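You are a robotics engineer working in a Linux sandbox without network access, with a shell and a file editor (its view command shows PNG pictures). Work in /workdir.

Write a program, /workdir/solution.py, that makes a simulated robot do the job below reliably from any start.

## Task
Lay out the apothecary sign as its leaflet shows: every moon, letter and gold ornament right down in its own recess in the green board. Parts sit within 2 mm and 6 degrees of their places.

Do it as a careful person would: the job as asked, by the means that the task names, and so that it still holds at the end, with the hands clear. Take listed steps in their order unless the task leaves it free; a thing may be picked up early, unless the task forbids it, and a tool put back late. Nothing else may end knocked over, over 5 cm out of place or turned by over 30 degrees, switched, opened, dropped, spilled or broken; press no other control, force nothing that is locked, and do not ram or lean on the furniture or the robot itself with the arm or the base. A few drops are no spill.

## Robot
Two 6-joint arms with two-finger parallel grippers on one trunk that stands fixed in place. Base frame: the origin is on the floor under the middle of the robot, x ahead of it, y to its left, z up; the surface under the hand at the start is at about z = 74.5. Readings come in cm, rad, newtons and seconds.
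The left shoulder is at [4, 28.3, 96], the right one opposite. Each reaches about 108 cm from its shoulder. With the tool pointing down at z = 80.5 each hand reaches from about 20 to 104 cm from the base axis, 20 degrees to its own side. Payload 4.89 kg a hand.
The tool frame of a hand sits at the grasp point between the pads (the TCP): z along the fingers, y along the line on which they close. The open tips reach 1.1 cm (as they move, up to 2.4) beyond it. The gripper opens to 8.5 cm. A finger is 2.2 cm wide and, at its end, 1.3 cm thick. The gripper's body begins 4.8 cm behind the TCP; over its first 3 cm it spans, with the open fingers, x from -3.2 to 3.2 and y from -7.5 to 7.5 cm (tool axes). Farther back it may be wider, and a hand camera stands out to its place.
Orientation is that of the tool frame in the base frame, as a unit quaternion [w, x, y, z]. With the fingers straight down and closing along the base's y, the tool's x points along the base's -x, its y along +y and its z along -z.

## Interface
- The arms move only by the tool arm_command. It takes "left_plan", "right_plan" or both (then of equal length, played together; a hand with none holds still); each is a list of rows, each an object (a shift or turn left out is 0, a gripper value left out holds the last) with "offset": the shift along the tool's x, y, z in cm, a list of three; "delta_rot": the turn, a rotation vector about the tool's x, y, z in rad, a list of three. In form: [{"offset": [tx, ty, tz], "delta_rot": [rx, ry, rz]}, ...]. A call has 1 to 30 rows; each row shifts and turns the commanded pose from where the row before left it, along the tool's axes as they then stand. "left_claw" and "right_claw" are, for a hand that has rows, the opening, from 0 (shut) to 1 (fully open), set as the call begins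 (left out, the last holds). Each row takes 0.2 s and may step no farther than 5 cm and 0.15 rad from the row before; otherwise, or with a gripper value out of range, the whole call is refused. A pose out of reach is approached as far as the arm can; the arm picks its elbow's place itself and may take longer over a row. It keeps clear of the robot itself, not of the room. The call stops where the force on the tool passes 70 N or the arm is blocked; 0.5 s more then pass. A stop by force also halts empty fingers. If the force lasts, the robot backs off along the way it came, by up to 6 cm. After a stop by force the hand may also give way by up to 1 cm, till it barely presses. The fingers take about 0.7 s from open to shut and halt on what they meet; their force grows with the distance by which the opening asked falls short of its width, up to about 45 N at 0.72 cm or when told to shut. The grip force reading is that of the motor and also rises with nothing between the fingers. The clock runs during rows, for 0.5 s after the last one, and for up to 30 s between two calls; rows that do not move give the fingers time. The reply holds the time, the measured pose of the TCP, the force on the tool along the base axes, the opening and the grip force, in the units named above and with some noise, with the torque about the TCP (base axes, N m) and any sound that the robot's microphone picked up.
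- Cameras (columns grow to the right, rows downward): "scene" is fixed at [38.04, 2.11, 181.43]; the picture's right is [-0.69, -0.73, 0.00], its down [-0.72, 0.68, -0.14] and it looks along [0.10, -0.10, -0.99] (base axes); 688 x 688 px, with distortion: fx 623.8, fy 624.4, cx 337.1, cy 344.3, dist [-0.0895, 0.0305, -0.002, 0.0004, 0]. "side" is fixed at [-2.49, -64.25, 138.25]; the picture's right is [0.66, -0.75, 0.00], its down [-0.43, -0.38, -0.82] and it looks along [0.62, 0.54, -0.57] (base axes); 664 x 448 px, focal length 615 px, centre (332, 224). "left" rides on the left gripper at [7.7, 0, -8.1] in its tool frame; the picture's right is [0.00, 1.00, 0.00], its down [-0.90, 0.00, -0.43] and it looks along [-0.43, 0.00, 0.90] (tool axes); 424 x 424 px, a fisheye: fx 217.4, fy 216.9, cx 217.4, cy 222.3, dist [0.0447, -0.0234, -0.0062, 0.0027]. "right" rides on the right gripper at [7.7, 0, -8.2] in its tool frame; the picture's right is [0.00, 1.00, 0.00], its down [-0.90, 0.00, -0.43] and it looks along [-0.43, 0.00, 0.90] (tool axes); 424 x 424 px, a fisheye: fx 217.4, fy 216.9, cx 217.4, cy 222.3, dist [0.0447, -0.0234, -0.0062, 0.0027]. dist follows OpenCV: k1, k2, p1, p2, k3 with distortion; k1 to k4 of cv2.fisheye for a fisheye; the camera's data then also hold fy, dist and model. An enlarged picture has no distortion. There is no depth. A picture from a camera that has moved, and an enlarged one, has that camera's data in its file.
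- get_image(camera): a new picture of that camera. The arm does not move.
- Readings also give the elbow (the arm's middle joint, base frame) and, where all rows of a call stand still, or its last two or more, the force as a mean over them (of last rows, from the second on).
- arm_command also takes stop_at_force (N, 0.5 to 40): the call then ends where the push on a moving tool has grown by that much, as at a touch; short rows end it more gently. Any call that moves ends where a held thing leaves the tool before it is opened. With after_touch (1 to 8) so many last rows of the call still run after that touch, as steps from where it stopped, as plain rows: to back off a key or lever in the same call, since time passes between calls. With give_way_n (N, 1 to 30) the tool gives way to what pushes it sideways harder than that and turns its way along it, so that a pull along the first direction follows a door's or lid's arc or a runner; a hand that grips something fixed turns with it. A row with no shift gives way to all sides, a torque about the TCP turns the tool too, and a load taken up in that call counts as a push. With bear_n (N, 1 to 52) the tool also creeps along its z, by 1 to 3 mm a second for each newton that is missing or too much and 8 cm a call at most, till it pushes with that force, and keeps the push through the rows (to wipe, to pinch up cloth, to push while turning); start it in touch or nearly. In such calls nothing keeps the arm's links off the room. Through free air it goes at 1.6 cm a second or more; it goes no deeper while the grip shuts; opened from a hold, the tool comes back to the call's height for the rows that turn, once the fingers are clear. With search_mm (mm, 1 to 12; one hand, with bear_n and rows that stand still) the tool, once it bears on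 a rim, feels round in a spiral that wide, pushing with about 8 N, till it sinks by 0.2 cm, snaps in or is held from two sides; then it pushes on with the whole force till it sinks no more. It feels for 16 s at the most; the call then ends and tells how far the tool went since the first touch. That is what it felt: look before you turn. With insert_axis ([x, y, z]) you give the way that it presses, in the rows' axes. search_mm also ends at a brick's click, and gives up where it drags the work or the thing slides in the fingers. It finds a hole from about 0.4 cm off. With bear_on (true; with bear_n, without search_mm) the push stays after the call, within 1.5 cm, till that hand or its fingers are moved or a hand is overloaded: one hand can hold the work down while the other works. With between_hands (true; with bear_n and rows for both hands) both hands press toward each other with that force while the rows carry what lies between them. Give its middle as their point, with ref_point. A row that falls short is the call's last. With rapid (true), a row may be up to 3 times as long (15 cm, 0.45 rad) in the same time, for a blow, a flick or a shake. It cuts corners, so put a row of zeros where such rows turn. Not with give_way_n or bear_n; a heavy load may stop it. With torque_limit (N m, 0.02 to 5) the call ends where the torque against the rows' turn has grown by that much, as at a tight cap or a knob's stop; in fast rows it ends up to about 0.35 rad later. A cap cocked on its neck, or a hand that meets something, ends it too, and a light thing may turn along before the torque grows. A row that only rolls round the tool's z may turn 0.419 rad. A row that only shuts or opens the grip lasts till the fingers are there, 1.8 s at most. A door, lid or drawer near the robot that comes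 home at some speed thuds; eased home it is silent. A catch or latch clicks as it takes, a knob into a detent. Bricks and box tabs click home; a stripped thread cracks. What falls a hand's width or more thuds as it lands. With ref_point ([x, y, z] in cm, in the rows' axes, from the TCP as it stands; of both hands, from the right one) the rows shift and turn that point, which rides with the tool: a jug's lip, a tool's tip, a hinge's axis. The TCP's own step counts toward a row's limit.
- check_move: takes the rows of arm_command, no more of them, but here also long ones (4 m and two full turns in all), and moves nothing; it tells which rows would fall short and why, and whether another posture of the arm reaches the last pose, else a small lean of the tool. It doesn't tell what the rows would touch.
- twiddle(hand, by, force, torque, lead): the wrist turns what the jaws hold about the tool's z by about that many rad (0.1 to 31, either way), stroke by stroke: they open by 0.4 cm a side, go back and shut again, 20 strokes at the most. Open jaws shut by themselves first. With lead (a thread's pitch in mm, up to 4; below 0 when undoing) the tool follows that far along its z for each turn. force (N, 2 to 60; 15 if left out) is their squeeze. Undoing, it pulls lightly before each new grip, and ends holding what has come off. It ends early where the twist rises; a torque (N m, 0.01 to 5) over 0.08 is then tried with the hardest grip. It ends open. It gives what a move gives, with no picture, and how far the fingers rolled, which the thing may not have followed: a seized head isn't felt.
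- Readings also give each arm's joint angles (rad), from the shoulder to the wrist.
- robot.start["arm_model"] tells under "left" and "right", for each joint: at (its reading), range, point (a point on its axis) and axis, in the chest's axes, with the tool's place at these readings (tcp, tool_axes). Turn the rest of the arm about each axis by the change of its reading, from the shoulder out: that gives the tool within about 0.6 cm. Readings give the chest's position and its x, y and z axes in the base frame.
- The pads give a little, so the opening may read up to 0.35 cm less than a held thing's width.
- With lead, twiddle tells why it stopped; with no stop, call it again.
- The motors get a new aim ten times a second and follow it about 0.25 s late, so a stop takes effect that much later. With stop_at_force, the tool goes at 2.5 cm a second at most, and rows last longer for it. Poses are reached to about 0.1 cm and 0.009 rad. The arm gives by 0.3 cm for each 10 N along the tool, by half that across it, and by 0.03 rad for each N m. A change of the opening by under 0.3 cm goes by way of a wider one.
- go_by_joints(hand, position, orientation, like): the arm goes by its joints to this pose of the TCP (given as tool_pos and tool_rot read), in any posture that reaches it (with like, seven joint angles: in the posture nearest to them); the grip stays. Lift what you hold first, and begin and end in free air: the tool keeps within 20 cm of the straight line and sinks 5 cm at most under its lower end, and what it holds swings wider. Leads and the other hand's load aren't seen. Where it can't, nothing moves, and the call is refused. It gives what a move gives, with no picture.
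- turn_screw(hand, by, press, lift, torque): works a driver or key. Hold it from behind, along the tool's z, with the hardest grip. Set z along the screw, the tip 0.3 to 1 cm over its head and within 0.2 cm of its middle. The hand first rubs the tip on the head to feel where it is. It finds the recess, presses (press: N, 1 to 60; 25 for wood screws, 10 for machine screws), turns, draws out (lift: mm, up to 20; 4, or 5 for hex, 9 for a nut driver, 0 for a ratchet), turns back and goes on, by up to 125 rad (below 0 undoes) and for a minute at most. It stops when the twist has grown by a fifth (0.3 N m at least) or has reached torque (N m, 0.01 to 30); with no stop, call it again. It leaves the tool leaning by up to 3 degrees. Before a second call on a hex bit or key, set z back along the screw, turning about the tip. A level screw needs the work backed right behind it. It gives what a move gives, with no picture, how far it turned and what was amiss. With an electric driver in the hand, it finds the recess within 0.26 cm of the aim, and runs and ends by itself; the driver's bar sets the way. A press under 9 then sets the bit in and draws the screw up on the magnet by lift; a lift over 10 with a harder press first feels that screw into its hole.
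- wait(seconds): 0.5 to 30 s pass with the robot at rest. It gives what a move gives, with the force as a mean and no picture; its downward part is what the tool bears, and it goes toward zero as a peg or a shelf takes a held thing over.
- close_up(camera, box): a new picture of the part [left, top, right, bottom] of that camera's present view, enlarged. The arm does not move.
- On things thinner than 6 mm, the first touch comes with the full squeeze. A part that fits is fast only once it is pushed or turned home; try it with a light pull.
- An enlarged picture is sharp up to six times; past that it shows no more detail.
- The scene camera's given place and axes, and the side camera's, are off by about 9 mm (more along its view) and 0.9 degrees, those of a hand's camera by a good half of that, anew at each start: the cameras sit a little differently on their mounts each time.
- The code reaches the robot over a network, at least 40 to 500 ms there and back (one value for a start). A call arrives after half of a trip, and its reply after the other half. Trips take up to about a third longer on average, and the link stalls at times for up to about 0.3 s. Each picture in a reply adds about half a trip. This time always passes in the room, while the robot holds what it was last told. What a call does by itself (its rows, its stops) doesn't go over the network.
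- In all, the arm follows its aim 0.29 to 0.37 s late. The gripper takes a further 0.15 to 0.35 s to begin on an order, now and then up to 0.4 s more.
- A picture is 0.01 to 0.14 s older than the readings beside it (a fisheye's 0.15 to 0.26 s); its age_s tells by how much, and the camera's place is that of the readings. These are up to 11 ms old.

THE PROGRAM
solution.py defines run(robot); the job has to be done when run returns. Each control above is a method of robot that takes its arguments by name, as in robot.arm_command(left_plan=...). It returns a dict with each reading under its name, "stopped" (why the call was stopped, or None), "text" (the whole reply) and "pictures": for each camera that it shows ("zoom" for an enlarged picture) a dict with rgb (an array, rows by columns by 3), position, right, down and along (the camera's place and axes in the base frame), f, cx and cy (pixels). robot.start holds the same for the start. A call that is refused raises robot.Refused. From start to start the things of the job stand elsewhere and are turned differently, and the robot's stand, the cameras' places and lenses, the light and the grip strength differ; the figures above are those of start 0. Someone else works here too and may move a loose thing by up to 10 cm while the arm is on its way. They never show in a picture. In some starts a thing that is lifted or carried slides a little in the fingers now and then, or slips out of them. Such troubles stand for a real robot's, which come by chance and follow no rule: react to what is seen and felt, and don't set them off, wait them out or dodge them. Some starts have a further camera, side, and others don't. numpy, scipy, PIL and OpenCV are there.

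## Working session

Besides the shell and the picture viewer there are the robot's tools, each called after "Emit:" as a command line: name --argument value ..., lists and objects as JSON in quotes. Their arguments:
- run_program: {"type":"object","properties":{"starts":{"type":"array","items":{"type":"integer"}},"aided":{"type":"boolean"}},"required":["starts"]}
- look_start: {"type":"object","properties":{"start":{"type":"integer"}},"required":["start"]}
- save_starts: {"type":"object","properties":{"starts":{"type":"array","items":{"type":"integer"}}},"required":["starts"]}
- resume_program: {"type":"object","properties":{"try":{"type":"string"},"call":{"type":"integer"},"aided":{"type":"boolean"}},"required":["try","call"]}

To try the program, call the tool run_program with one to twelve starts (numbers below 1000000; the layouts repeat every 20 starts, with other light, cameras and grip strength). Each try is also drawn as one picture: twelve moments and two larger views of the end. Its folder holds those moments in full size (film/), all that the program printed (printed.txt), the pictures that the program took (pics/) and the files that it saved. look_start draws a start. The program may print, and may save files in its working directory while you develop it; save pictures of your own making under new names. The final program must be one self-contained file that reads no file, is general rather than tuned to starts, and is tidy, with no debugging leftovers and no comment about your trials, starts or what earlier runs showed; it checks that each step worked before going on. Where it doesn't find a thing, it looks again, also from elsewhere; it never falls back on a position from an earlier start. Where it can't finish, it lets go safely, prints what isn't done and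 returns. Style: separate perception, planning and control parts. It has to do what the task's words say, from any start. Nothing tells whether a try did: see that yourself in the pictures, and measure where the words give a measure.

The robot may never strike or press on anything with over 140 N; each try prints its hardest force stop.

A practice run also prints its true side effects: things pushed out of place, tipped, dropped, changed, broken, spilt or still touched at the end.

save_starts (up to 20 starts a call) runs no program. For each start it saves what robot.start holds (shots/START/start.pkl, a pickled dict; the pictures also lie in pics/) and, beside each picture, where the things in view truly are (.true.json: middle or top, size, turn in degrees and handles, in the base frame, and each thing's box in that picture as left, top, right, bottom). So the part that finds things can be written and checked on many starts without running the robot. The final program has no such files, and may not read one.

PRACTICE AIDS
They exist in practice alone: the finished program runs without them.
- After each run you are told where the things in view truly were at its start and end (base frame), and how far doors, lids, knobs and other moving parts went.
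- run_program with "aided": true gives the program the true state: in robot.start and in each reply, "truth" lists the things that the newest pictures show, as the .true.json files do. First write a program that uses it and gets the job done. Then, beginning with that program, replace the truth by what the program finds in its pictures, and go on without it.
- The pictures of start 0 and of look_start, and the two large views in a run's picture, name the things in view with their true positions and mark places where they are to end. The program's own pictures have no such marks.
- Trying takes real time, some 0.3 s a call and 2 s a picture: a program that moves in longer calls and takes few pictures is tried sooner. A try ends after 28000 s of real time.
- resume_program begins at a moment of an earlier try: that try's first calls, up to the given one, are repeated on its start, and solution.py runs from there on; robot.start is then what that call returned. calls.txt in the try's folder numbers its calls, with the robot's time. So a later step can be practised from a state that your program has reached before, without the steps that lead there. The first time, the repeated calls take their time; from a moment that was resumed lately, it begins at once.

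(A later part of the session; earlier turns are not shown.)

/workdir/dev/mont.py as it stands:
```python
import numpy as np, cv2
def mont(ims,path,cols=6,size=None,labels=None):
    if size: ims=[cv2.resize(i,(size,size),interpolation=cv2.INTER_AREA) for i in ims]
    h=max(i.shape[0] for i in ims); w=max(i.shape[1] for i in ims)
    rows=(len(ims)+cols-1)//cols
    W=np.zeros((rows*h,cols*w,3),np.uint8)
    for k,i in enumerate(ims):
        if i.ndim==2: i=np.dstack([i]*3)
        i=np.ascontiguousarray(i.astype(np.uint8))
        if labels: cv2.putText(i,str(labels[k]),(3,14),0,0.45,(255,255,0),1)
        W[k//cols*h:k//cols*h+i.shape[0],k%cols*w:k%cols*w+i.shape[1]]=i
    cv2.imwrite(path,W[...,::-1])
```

View /workdir/pics/m1.png

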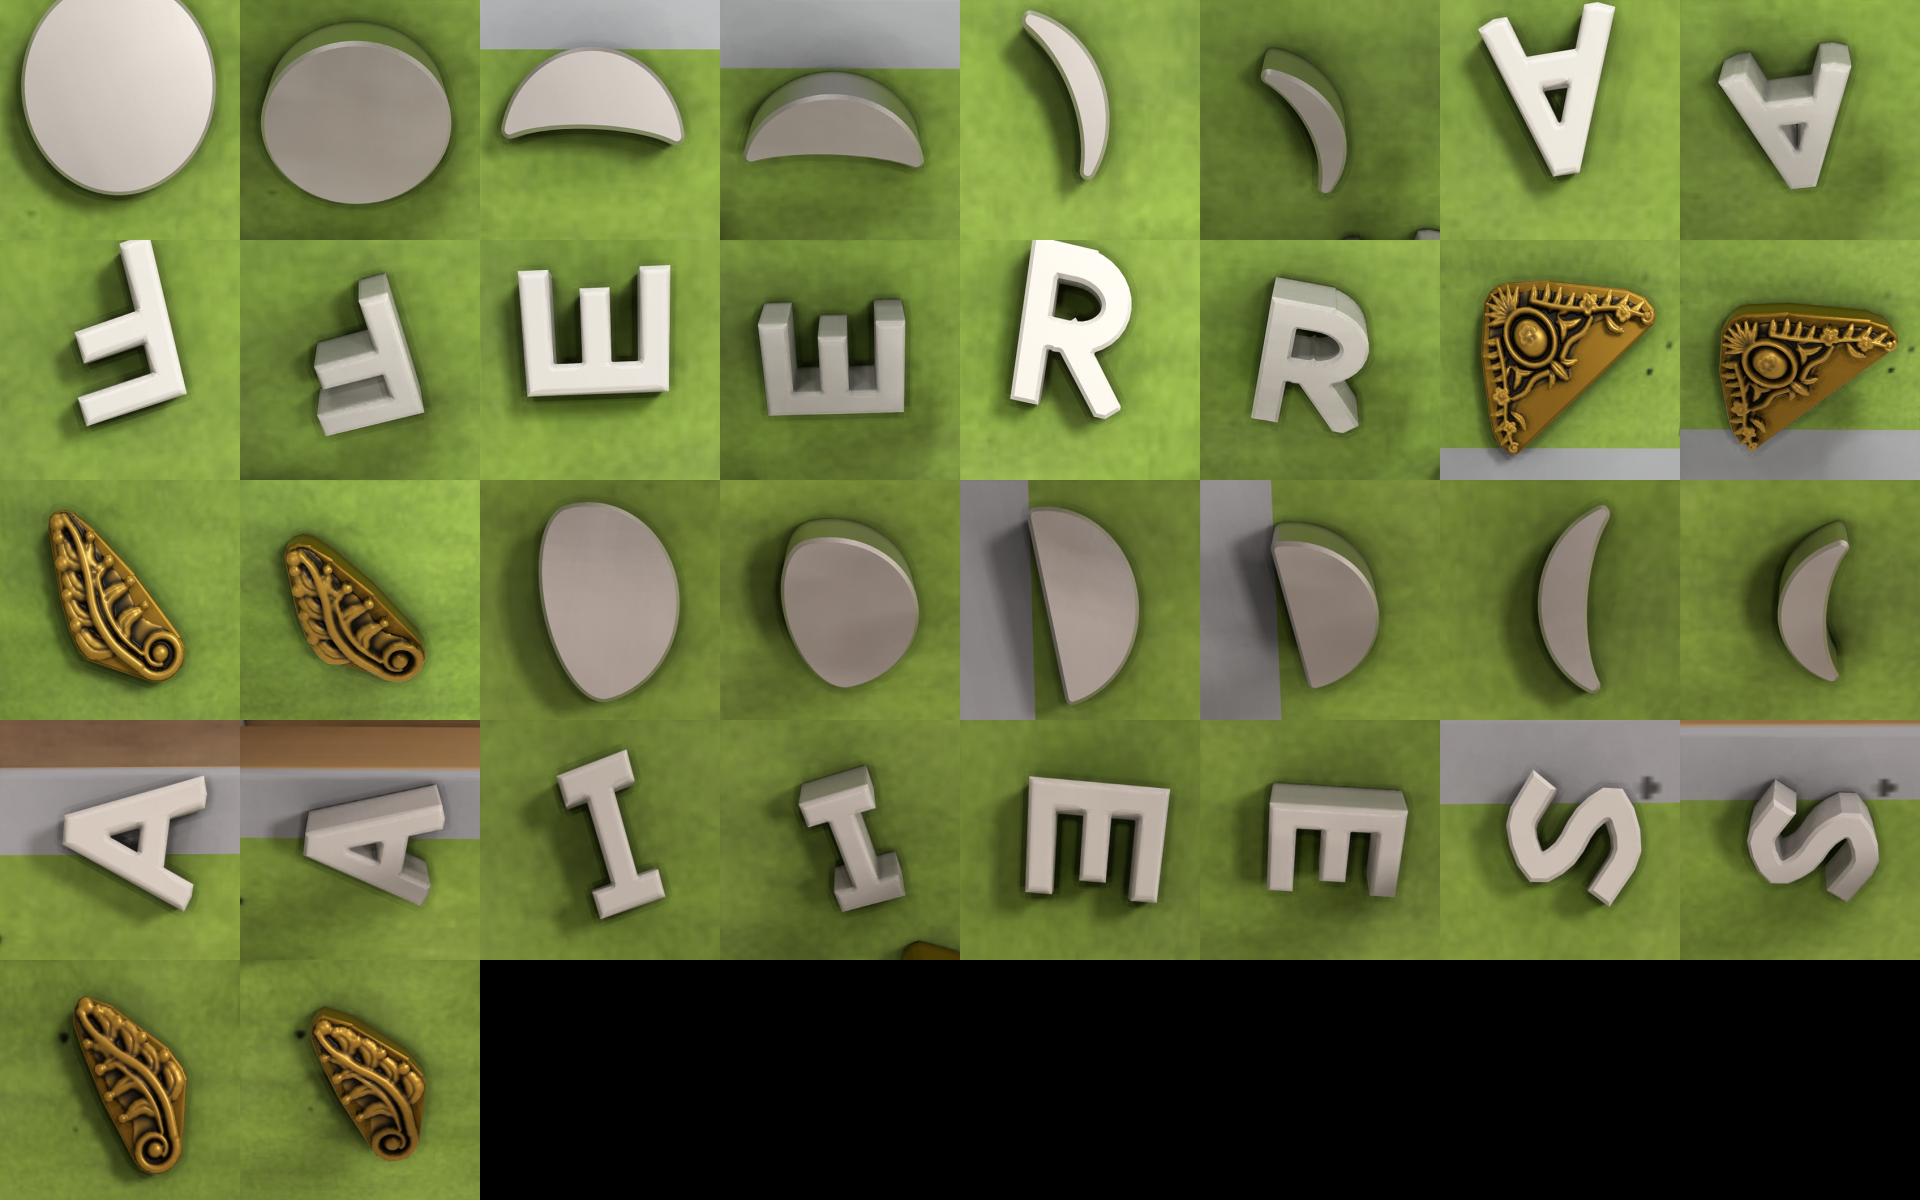

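View /workdir/pics/m2.png

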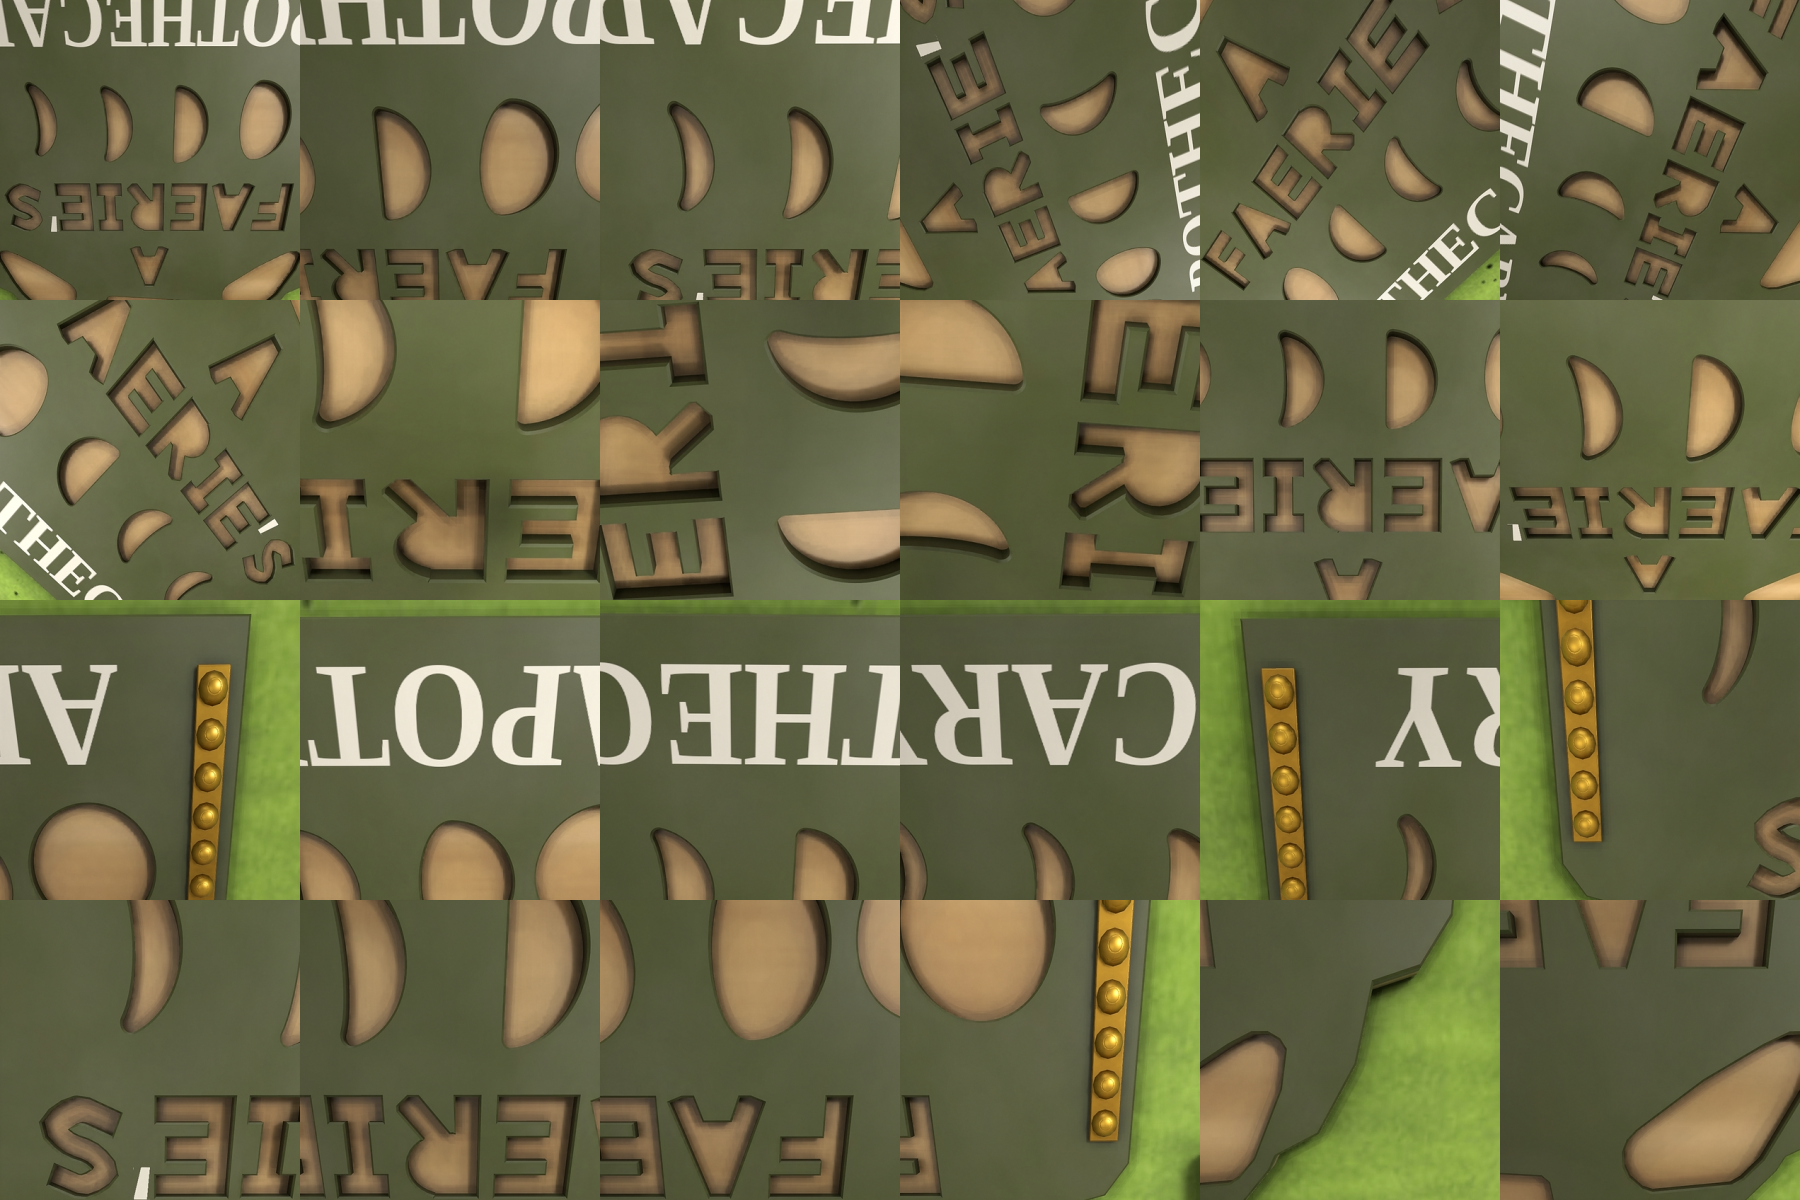

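```bash
cd /workdir; python3 -c "
import sys; sys.path.insert(0,'dev')
from mont import *
import pickle
V,M=pickle.load(open('runs/004_start5/views.pkl','rb'))
P=[v for v in V if not isinstance(v['tag'],tuple)]
Q=[v for v in V if isinstance(v['tag'],tuple)]
mont([cv2.resize(v['rgb'],None,fx=1.5,fy=1.5,interpolation=cv2.INTER_CUBIC) for v in [P[7],P[8],P[19],Q[3],Q[11],Q[15]]],'pics/m2.png',cols=3)
"
```

```text
(no output)
```

View /workdir/pics/m2.png

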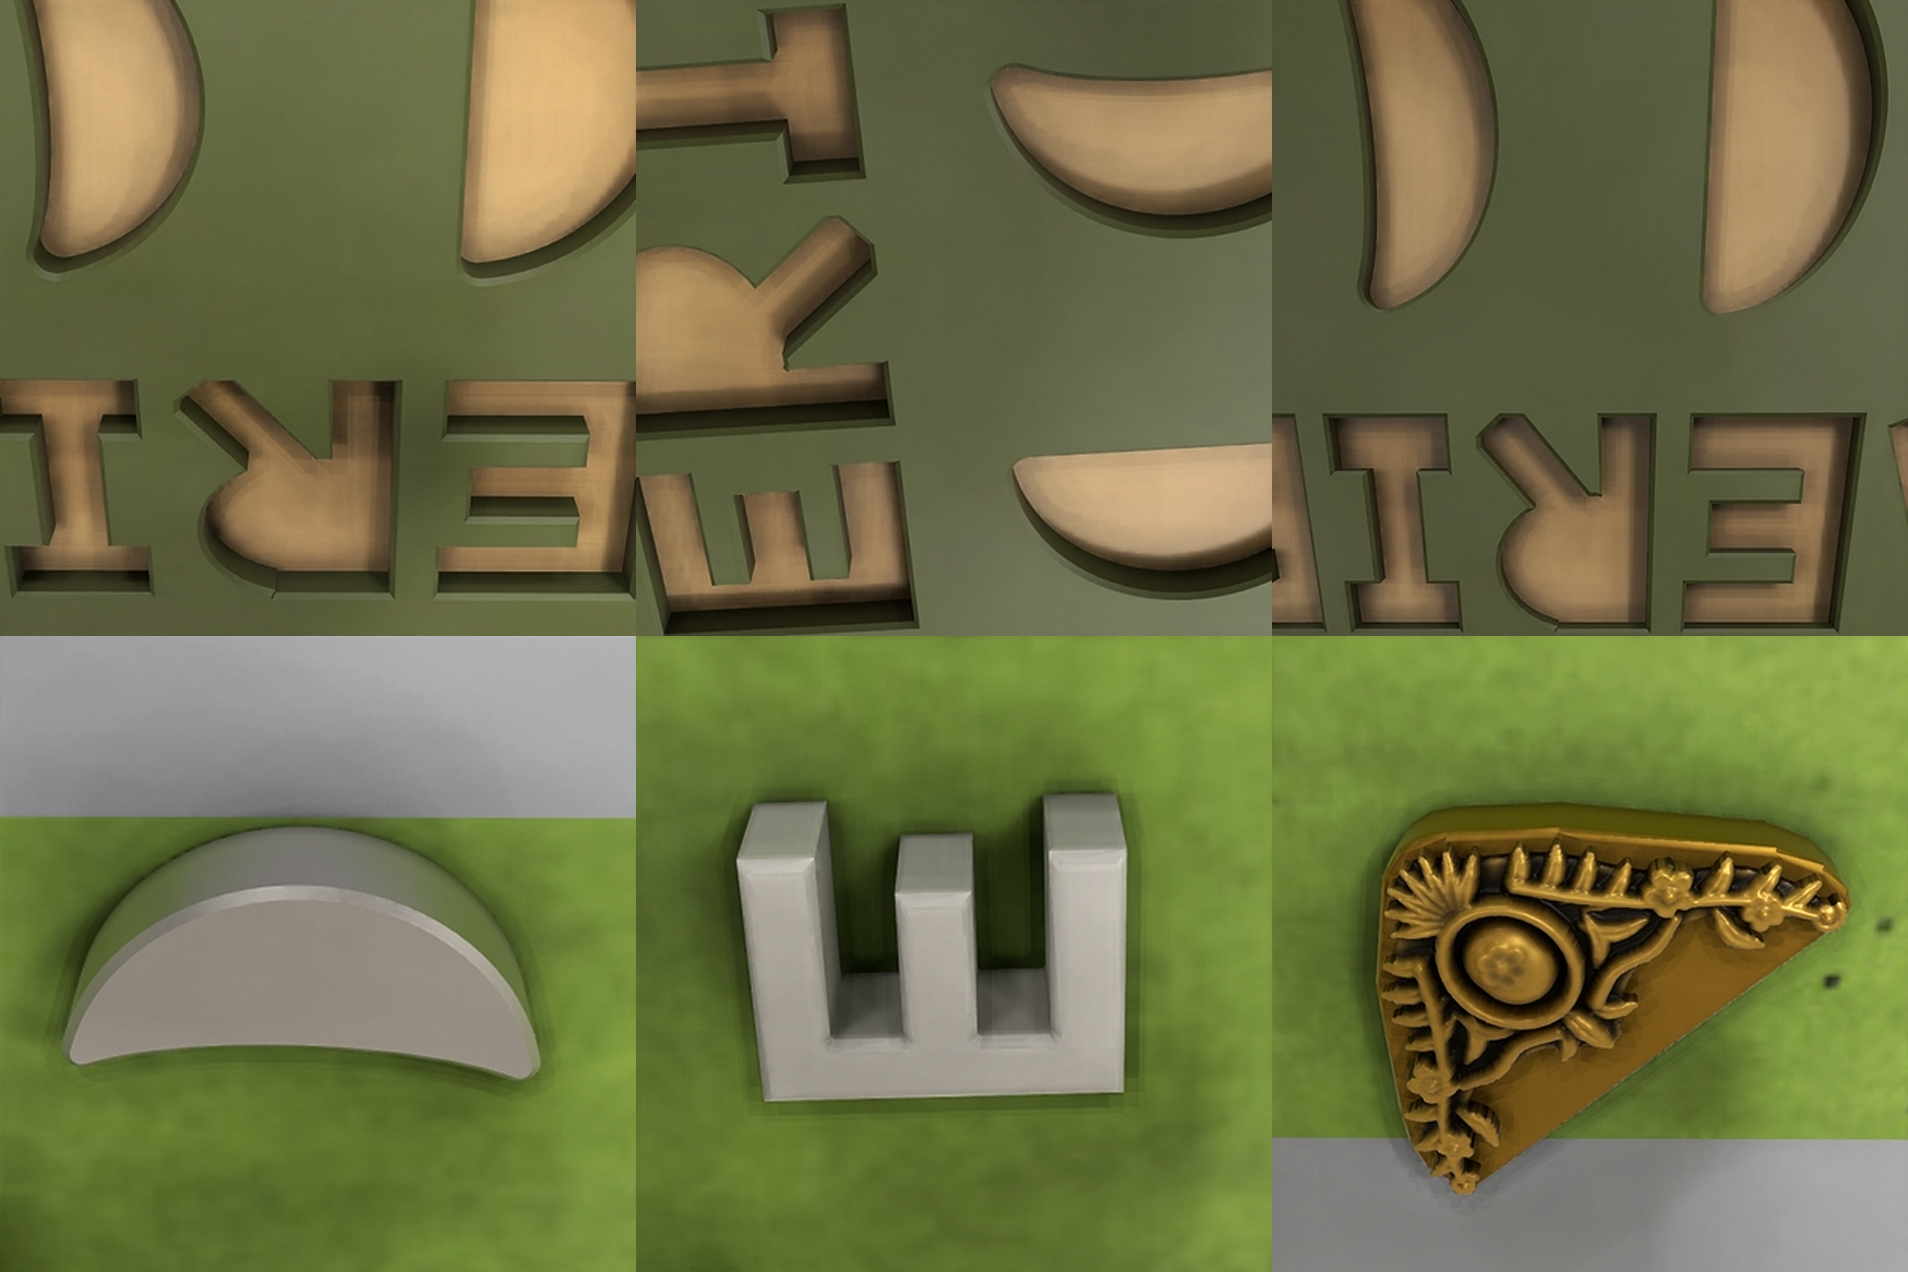

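```bash
cd /workdir; cat > dev/board1.py <<'EOF'
import sys; sys.path.insert(0,'dev')
import numpy as np, cv2, pickle
from scipy.spatial.transform import Rotation as Rot
from scipy.ndimage import map_coordinates, gaussian_filter, gaussian_filter1d
from mont import *
V,M=pickle.load(open('runs/004_start5/views.pkl','rb'))
def camera(v,h):
    R=np.array([v['right'],v['down'],v['along']]).T
    R=Rot.from_matrix(R).as_matrix()
    return R@Rot.from_rotvec(h[3:6]).as_matrix(), v['position']+R@h[:3]
def proj(v,h,X):
    R,p=camera(v,h); c=(X-p)@R
    return np.stack([v['cx']+v['f']*c[...,0]/c[...,2],v['cy']+v['f']*c[...,1]/c[...,2]],-1)
def world(b,P):
    c,s=np.cos(b[3]),np.sin(b[3])
    return np.stack([b[0]+c*P[...,0]-s*P[...,1],b[1]+s*P[...,0]+c*P[...,1],b[2]+P[...,2]],-1)
def rect(v,h,b,xs,ys,z):
    P=np.stack(np.broadcast_arrays(xs[None,:],ys[:,None],z),-1)
    uv=proj(v,h,world(b,P)).astype(np.float32)
    ok=(uv>1).all(-1)&(uv<422).all(-1)
    return cv2.remap(v['rgb'],uv[...,0],uv[...,1],cv2.INTER_CUBIC),ok,P
def mosaic(views,h,b,z=0.,s=50):
    xs=np.arange(-19,19,1/s); ys=np.arange(15,-15,-1/s)
    best=np.full((len(ys),len(xs)),1e9); out=np.zeros((len(ys),len(xs),3),np.uint8)
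    for v in views:
        im,ok,P=rect(v,h,b,xs,ys,z); R,p=camera(v,h)
        d=np.linalg.norm(world(b,P)[...,:2]-p[:2],axis=-1); m=ok&(d<best)
        out[m]=im[m]; best[m]=d[m]
    return out,xs,ys
if __name__=='__main__':
    G=[v for v in V if v['tag']=='grid']
    out,xs,ys=mosaic(G,np.zeros(6),[66.6,-2.5,75.5,-np.pi/2])
    cv2.imwrite('pics/m2.png',out[...,::-1])
EOF
python3 dev/board1.py
```

```text
(no output)
```

View /workdir/pics/m2.png

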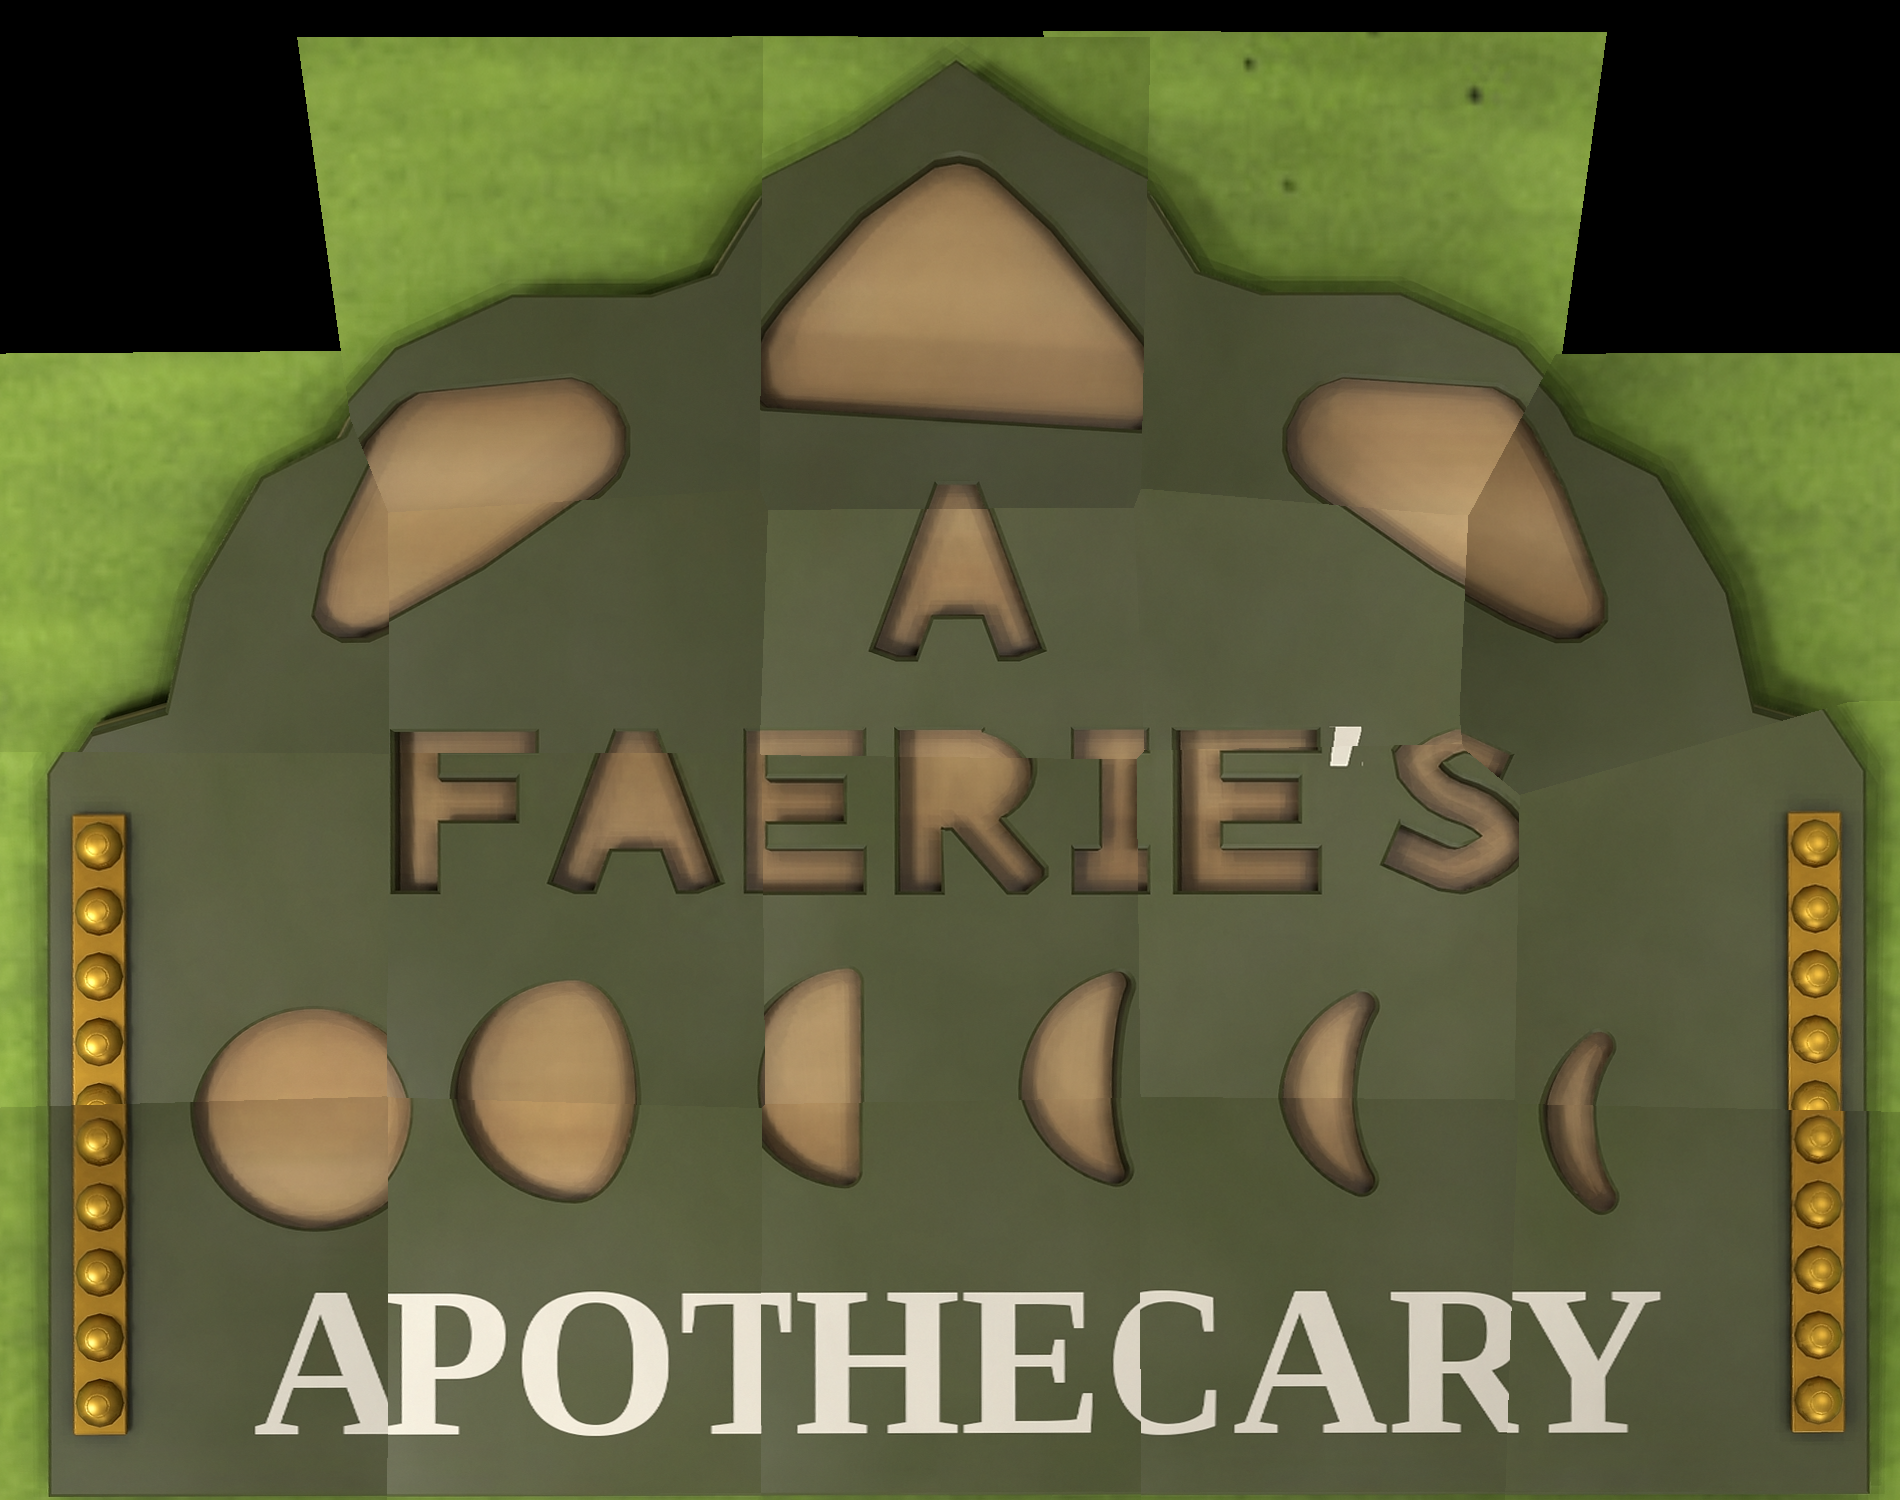

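```bash
cd /workdir; cat > dev/board2.py <<'EOF'
from board1 import *
from scipy.optimize import least_squares
G=[v for v in V if v['tag']=='grid']; C=[v for v in V if v['tag']=='cal']
A=G+C
def feat(im):
    im=im.astype(np.float32); r,g,b=im[...,0],im[...,1],im[...,2]
    return ((r-g>8)|((b>140)&(r>170))).astype(np.float32)
b=np.array([66.6,-2.5,75.5,-np.pi/2]); H={'left':np.zeros(6),'right':np.zeros(6)}
s=20
xs=np.arange(-19,19,1/s); ys=np.arange(15,-15,-1/s)
# pairwise patch matches on rectified views
for it in range(3):
    Rs=[rect(v,H[v['side']],b,xs,ys,-0.15) for v in A]
    F=[cv2.GaussianBlur(feat(r[0]),(0,0),1) for r in Rs]
    m=[]; w=24; sr=[26,8,4][it]
    for i in range(len(A)):
        for j in range(i):
            ok=cv2.erode((Rs[i][1]&Rs[j][1]).astype(np.uint8),np.ones((2*w+1+sr,)*2))
            for y in range(w+sr,len(ys)-w-sr,40):
                for x in range(w+sr,len(xs)-w-sr,40):
                    if not ok[y,x]: continue
                    t=F[i][y-w:y+w+1,x-w:x+w+1]
                    gy,gx=np.gradient(t); e=np.linalg.eigvalsh([[np.sum(gx*gx),np.sum(gx*gy)],[np.sum(gx*gy),np.sum(gy*gy)]])
                    if e[0]<3: continue
                    c=cv2.matchTemplate(F[j][y-w-sr:y+w+sr+1,x-w-sr:x+w+sr+1],t,cv2.TM_CCOEFF_NORMED)
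                    _,mx,_,l=cv2.minMaxLoc(c)
                    if mx<0.85: continue
                    m.append((i,j,proj(A[i],H[A[i]['side']],world(b,Rs[i][2][y,x])),proj(A[j],H[A[j]['side']],world(b,Rs[j][2][y+l[1]-sr,x+l[0]-sr]))))
    I=np.array([k[0] for k in m]);J=np.array([k[1] for k in m]);U=np.array([k[2] for k in m]);W=np.array([k[3] for k in m])
    def back(x,I,U):
        out=np.zeros((len(I),2))
        for i in set(I):
            v=A[i]; R,p=camera(v,x[:6] if v['side']=='left' else x[6:12]); u=U[I==i]
            d=np.c_[(u[:,0]-v['cx'])/v['f'],(u[:,1]-v['cy'])/v['f'],np.ones(len(u))]@R.T
            out[I==i]=(p+d*((x[12]-0.15-p[2])/d[:,2])[:,None])[:,:2]
        return out
    r=least_squares(lambda x:(back(x,I,U)-back(x,J,W)).ravel(),np.r_[H['left'],H['right'],b[2]],loss='soft_l1',f_scale=0.05)
    H={'left':r.x[:6],'right':r.x[6:12]}; b[2]=r.x[12]
    print(len(m),r.x.round(4),np.median(abs(r.fun)))
pickle.dump((H,b),open('dev/cal0.pkl','wb'))
out,xs,ys=mosaic(G,H['left'],b,-0.1); cv2.imwrite('pics/m2.png',out[...,::-1])
EOF
python3 dev/board2.py
```

```text
2633 [ 2.24300e-01  1.31200e-01  1.05280e+00 -3.00000e-03 -1.90000e-03
 -3.00000e-04 -2.20200e-01  1.31200e-01  2.55700e-01  6.20000e-03
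 -2.00000e-03  4.30000e-03  7.54773e+01] 0.026189314031724198
3603 [ 2.44100e-01  1.46000e-01  1.01960e+00 -3.10000e-03 -2.60000e-03
 -1.00000e-03 -2.03700e-01  1.47600e-01  2.08300e-01  5.80000e-03
 -2.70000e-03  4.00000e-03  7.54781e+01] 0.015332735653753593
4076 [ 2.43900e-01  1.46600e-01  1.03380e+00 -2.70000e-03 -2.70000e-03
 -9.00000e-04 -1.95800e-01  1.51100e-01  2.20900e-01  6.20000e-03
 -3.10000e-03  4.10000e-03  7.54745e+01] 0.003418125044824194
```

```bash
cd /workdir; cat > dev/board3.py <<'EOF'
from board1 import *
from scipy.optimize import least_squares
G=[v for v in V if v['tag']=='grid']; C=[v for v in V if v['tag']=='cal']
A=G+C
H,b=pickle.load(open('dev/cal0.pkl','rb'))
out,xs,ys=mosaic(G,H['left'],b,-0.05)
im=cv2.GaussianBlur(out.astype(np.float32),(0,0),1.); r,g,bl=im[...,0],im[...,1],im[...,2]
inside=(abs(xs)[None,:]<15.5)&(ys>-14.2)[:,None]
white=((bl>130)&(r>150)&(abs(r-g)<18)&inside&((ys<-10)[:,None]|((abs(xs-7.9)<.8)[None,:]&(abs(ys)<1)[:,None]))).astype(np.uint8)
brown=((r-g>5)&inside&(cv2.dilate(white,np.ones((9,9)))==0)).astype(np.uint8)
brown=cv2.morphologyEx(cv2.morphologyEx(brown,cv2.MORPH_CLOSE,np.ones((3,3))),cv2.MORPH_OPEN,np.ones((5,5)))
def contours(m,mode,amin):
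    cs,hi=cv2.findContours(m,mode,cv2.CHAIN_APPROX_NONE); res=[]
    for c in cs:
        if cv2.contourArea(c)<amin: continue
        c=c[:,0].astype(float); res.append(np.c_[xs[0]+c[:,0]/50,ys[0]-c[:,1]/50])
    return res
def resample(c,step,sm=1.5):
    c=gaussian_filter1d(c,sm,axis=0,mode='wrap') if sm else c
    c=np.r_[c,c[:1]]; s=np.r_[0,np.cumsum(np.linalg.norm(np.diff(c,axis=0),axis=1))]
    t=np.linspace(0,s[-1],int(s[-1]/step),endpoint=False)
    p=np.c_[np.interp(t,s,c[:,0]),np.interp(t,s,c[:,1])]
    d=np.roll(p,-1,0)-np.roll(p,1,0); d/=np.linalg.norm(d,axis=1)[:,None]
    return p,np.c_[d[:,1],-d[:,0]]
CS=[(c,0) for c in contours(brown,cv2.RETR_EXTERNAL,3000)]+[(c,1) for c in contours(white,cv2.RETR_CCOMP,300)]
print(len(CS),[round(cv2.contourArea(c.astype(np.float32),True),1) for c,k in CS])
for v in A:
    f=v['rgb'].astype(np.float32)
    v['F']=[gaussian_filter(f[...,0]-f[...,1],0.8),gaussian_filter(f.mean(-1),0.8)]
curves=[resample(c,0.05) for c,k in CS]
def zs(v,h,b,P,N,K,zr,zf):
    R,p=camera(v,h); W=world(b,np.c_[P,0*K]); Nw=world([0,0,0,b[3]],np.c_[N,0*K])
    facing=((p-W)*Nw).sum(1)<0
    return np.where(K==1,0,np.where(facing,zf,zr)),facing
zr,zf=-0.06,-0.4; pc=np.zeros(2)
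for it in range(7):
    P=np.concatenate([c[0] for c in curves]);N=np.concatenate([c[1] for c in curves]);K=np.concatenate([np.full(len(c[0]),k[1]) for c,k in zip(curves,CS)])
    obs=[]
    t=np.linspace(-1,1,41)*(0.2 if it<2 else 0.12)
    for vi,v in enumerate(A):
        h=H[v['side']]; z,fac=zs(v,h,b,P,N,K,zr,zf)
        S=np.concatenate([P[:,None]+t[None,:,None]*N[:,None],np.repeat(z[:,None,None],len(t),1)],-1)
        uv=proj(v,h,world(b,S))+pc; ok=((uv>2)&(uv<421)).all((1,2))
        prof=np.where((K==1)[:,None],*[map_coordinates(v['F'][k],[uv[...,1],uv[...,0]],order=1) for k in (1,0)])
        gr=-np.gradient(gaussian_filter1d(prof,1.5,axis=1),axis=1); k=gr.argmax(1); ok&=(k>1)&(k<39)
        i=np.nonzero(ok)[0]; k=k[i]; a,c,d=gr[i,k-1],gr[i,k],gr[i,k+1]; off=t[k]+(t[1]-t[0])*0.5*(a-d)/(a-2*c+d-1e-9)
        good=(prof[i,:6].mean(1)-prof[i,-6:].mean(1))>np.where(K[i]==1,50,10)
        i,off=i[good],off[good]
        u=proj(v,h,world(b,np.c_[P[i]+off[:,None]*N[i],z[i]]))+pc
        obs.append((i,u,fac[i]))
    I=np.concatenate([o[0] for o in obs]); 
    def raw(x):
        res=[]
        for v,(i,u,fac) in zip(A,obs):
            R,p=camera(v,x[:6] if v['side']=='left' else x[6:12]); u=u-x[15:17]
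            z=x[12]+np.where(K[i]==1,0,np.where(fac,x[14],x[13]))
            d=np.c_[(u[:,0]-v['cx'])/v['f'],(u[:,1]-v['cy'])/v['f'],np.ones(len(u))]@R.T
            Q=(p+d*((z-p[2])/d[:,2])[:,None])[:,:2]-b[:2]; c,s=np.cos(b[3]),np.sin(b[3])
            Q=np.c_[c*Q[:,0]+s*Q[:,1],-s*Q[:,0]+c*Q[:,1]]
            res.append(((Q-P[i])*N[i]).sum(1))
        return np.concatenate(res)
    x=np.r_[H['left'],H['right'],b[2],zr,zf,pc]; w=np.ones(len(I))
    def mean(r): return np.bincount(I,w*r,len(P))/np.maximum(np.bincount(I,w,len(P)),1e-9)
    for k in range(4):
        f=lambda x:(lambda r:(r-mean(r)[I])*np.sqrt(w))(raw(x))
        x=least_squares(f,x,max_nfev=3).x; r=raw(x); e=r-mean(r)[I]; w=1/(1+(e/0.015)**2)
    H={'left':x[:6],'right':x[6:12]}; b[2]=x[12]; zr,zf=x[13:15]; pc=x[15:17]
    print(it,x.round(4),'mad',np.median(abs(e)))
    d=mean(r); k=0; new=[]
    for p,n in curves:
        new.append(resample(p+n*gaussian_filter1d(d[k:k+len(p)],0.6,mode='wrap')[:,None],0.05,0)); k+=len(p)
    curves=new
# per view residual shifts
k=0
for v,(i,u,fac) in zip(A,obs):
    ee=e[k:k+len(i)]; ww=np.sqrt(w[k:k+len(i)]); k+=len(i)
    s=np.linalg.lstsq(N[i]*ww[:,None],ee*ww,rcond=None)[0]; print(v['side'],v['tag'],len(i),(s*10).round(2),'mm')
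pickle.dump((H,b,zr,zf,pc,curves,[k for c,k in CS]),open('dev/cal1.pkl','wb'))
out,xs,ys=mosaic(G,H['left'],b,0)
for p,n in curves: cv2.polylines(out,[(np.c_[(p[:,0]-xs[0])*50,(ys[0]-p[:,1])*50]*16).astype(np.int32)],True,(255,0,0),1,cv2.LINE_AA,4)
cv2.imwrite('pics/m2.png',out[...,::-1])
EOF
time python3 dev/board3.py
```

```text
33 [2.9, 15.9, 4.5, 12.2, 6.0, 8.1, 5.5, 4.9, 4.0, 6.9, 6.4, 5.2, 6.5, 5.6, 19.1, 18.9, 25.6, 2.5, 2.8, 3.9, 2.4, 3.7, -0.7, 3.2, -0.5, 4.5, -0.9, 3.2, -0.5, 6.3, -2.8, 2.1, 0.3]
0 [ 2.52100e-01  1.51400e-01  1.06130e+00 -2.60000e-03 -3.20000e-03
 -1.60000e-03 -1.89200e-01  1.46000e-01  2.15000e-01  5.40000e-03
 -4.00000e-03  3.70000e-03  7.56209e+01 -8.69000e-02 -5.19900e-01
 -2.99400e-01  1.80500e-01] mad 0.009841361774969186
1 [ 2.53700e-01  1.49500e-01  1.06300e+00 -2.60000e-03 -3.30000e-03
 -1.60000e-03 -1.89900e-01  1.46800e-01  2.13500e-01  5.40000e-03
 -4.00000e-03  3.70000e-03  7.56235e+01 -8.70000e-02 -5.22100e-01
 -3.17300e-01  1.67400e-01] mad 0.00959398418200782
2 [ 2.54300e-01  1.50800e-01  1.05880e+00 -2.60000e-03 -3.30000e-03
 -1.60000e-03 -1.89200e-01  1.48400e-01  2.10500e-01  5.40000e-03
 -4.10000e-03  3.80000e-03  7.56285e+01 -8.61000e-02 -5.21000e-01
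 -2.91800e-01  1.51700e-01] mad 0.00982717140925369
3 [ 2.54500e-01  1.50600e-01  1.05850e+00 -2.60000e-03 -3.40000e-03
 -1.60000e-03 -1.89100e-01  1.48500e-01  2.10200e-01  5.50000e-03
 -4.10000e-03  3.80000e-03  7.56284e+01 -8.57000e-02 -5.20800e-01
 -3.01400e-01  1.48100e-01] mad 0.009794004061590167
4 [ 2.54500e-01  1.50500e-01  1.05860e+00 -2.60000e-03 -3.40000e-03
 -1.60000e-03 -1.89100e-01  1.48300e-01  2.10300e-01  5.40000e-03
 -4.10000e-03  3.80000e-03  7.56281e+01 -8.57000e-02 -5.20700e-01
 -2.99200e-01  1.48400e-01] mad 0.009797918195788954
5 [ 2.54500e-01  1.50400e-01  1.05840e+00 -2.60000e-03 -3.40000e-03
 -1.60000e-03 -1.89200e-01  1.48600e-01  2.10200e-01  5.50000e-03
 -4.10000e-03  3.80000e-03  7.56282e+01 -8.55000e-02 -5.20500e-01
 -3.02200e-01  1.52800e-01] mad 0.009797101111360685
6 [ 2.54500e-01  1.50600e-01  1.05860e+00 -2.60000e-03 -3.40000e-03
 -1.60000e-03 -1.89100e-01  1.48300e-01  2.10200e-01  5.40000e-03
 -4.10000e-03  3.80000e-03  7.56282e+01 -8.55000e-02 -5.20600e-01
 -2.98600e-01  1.57600e-01] mad 0.009796484652341788
left grid 596 [0.05 0.  ] mm
left grid 1210 [ 0.   -0.01] mm
left grid 1286 [-0.12  0.05] mm
left grid 1175 [-0.03  0.01] mm
left grid 504 [ 0.02 -0.03] mm
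left grid 305 [-0.12  0.02] mm
left grid 1092 [ 0.04 -0.05] mm
left grid 1294 [ 0.04 -0.07] mm
left grid 1107 [0.06 0.04] mm
left grid 308 [-0.05 -0.02] mm
left grid 219 [-0.03  0.  ] mm
left grid 652 [ 0.05 -0.08] mm
left grid 754 [ 0.03 -0.02] mm
left grid 768 [-0.08  0.05] mm
left grid 233 [ 0.   -0.17] mm
left grid 222 [-0.01  0.07] mm
left grid 440 [-0.04 -0.01] mm
left grid 216 [-0.03  0.05] mm
left cal 4907 [ 0.   -0.02] mm
left cal 1969 [-0.08 -0.03] mm
left cal 1915 [0.05 0.  ] mm
left cal 3660 [-0.08 -0.13] mm
left cal 3645 [-0.16 -0.17] mm
left cal 3470 [-0.03 -0.08] mm
left cal 3739 [-0.1  -0.03] mm
left cal 990 [ 0.11 -0.04] mm
left cal 902 [-0.09 -0.2 ] mm
left cal 858 [ 0.07 -0.04] mm
left cal 2011 [ 0.06 -0.24] mm
left cal 2315 [-0.07  0.04] mm
right cal 5372 [-0.01  0.05] mm
right cal 2328 [-0.03  0.01] mm
right cal 2181 [0.11 0.13] mm
right cal 3856 [0.15 0.12] mm
right cal 3804 [0.03 0.05] mm
right cal 3873 [0.02 0.08] mm
right cal 3760 [0.05 0.09] mm
right cal 1059 [ 0.   -0.01] mm
right cal 952 [ 0.09 -0.08] mm
right cal 902 [0.09 0.16] mm
right cal 1985 [0.03 0.08] mm
right cal 2789 [ 0.03 -0.05] mm
real	3m41.688s
user	3m50.284s
sys	0m14.559s
```

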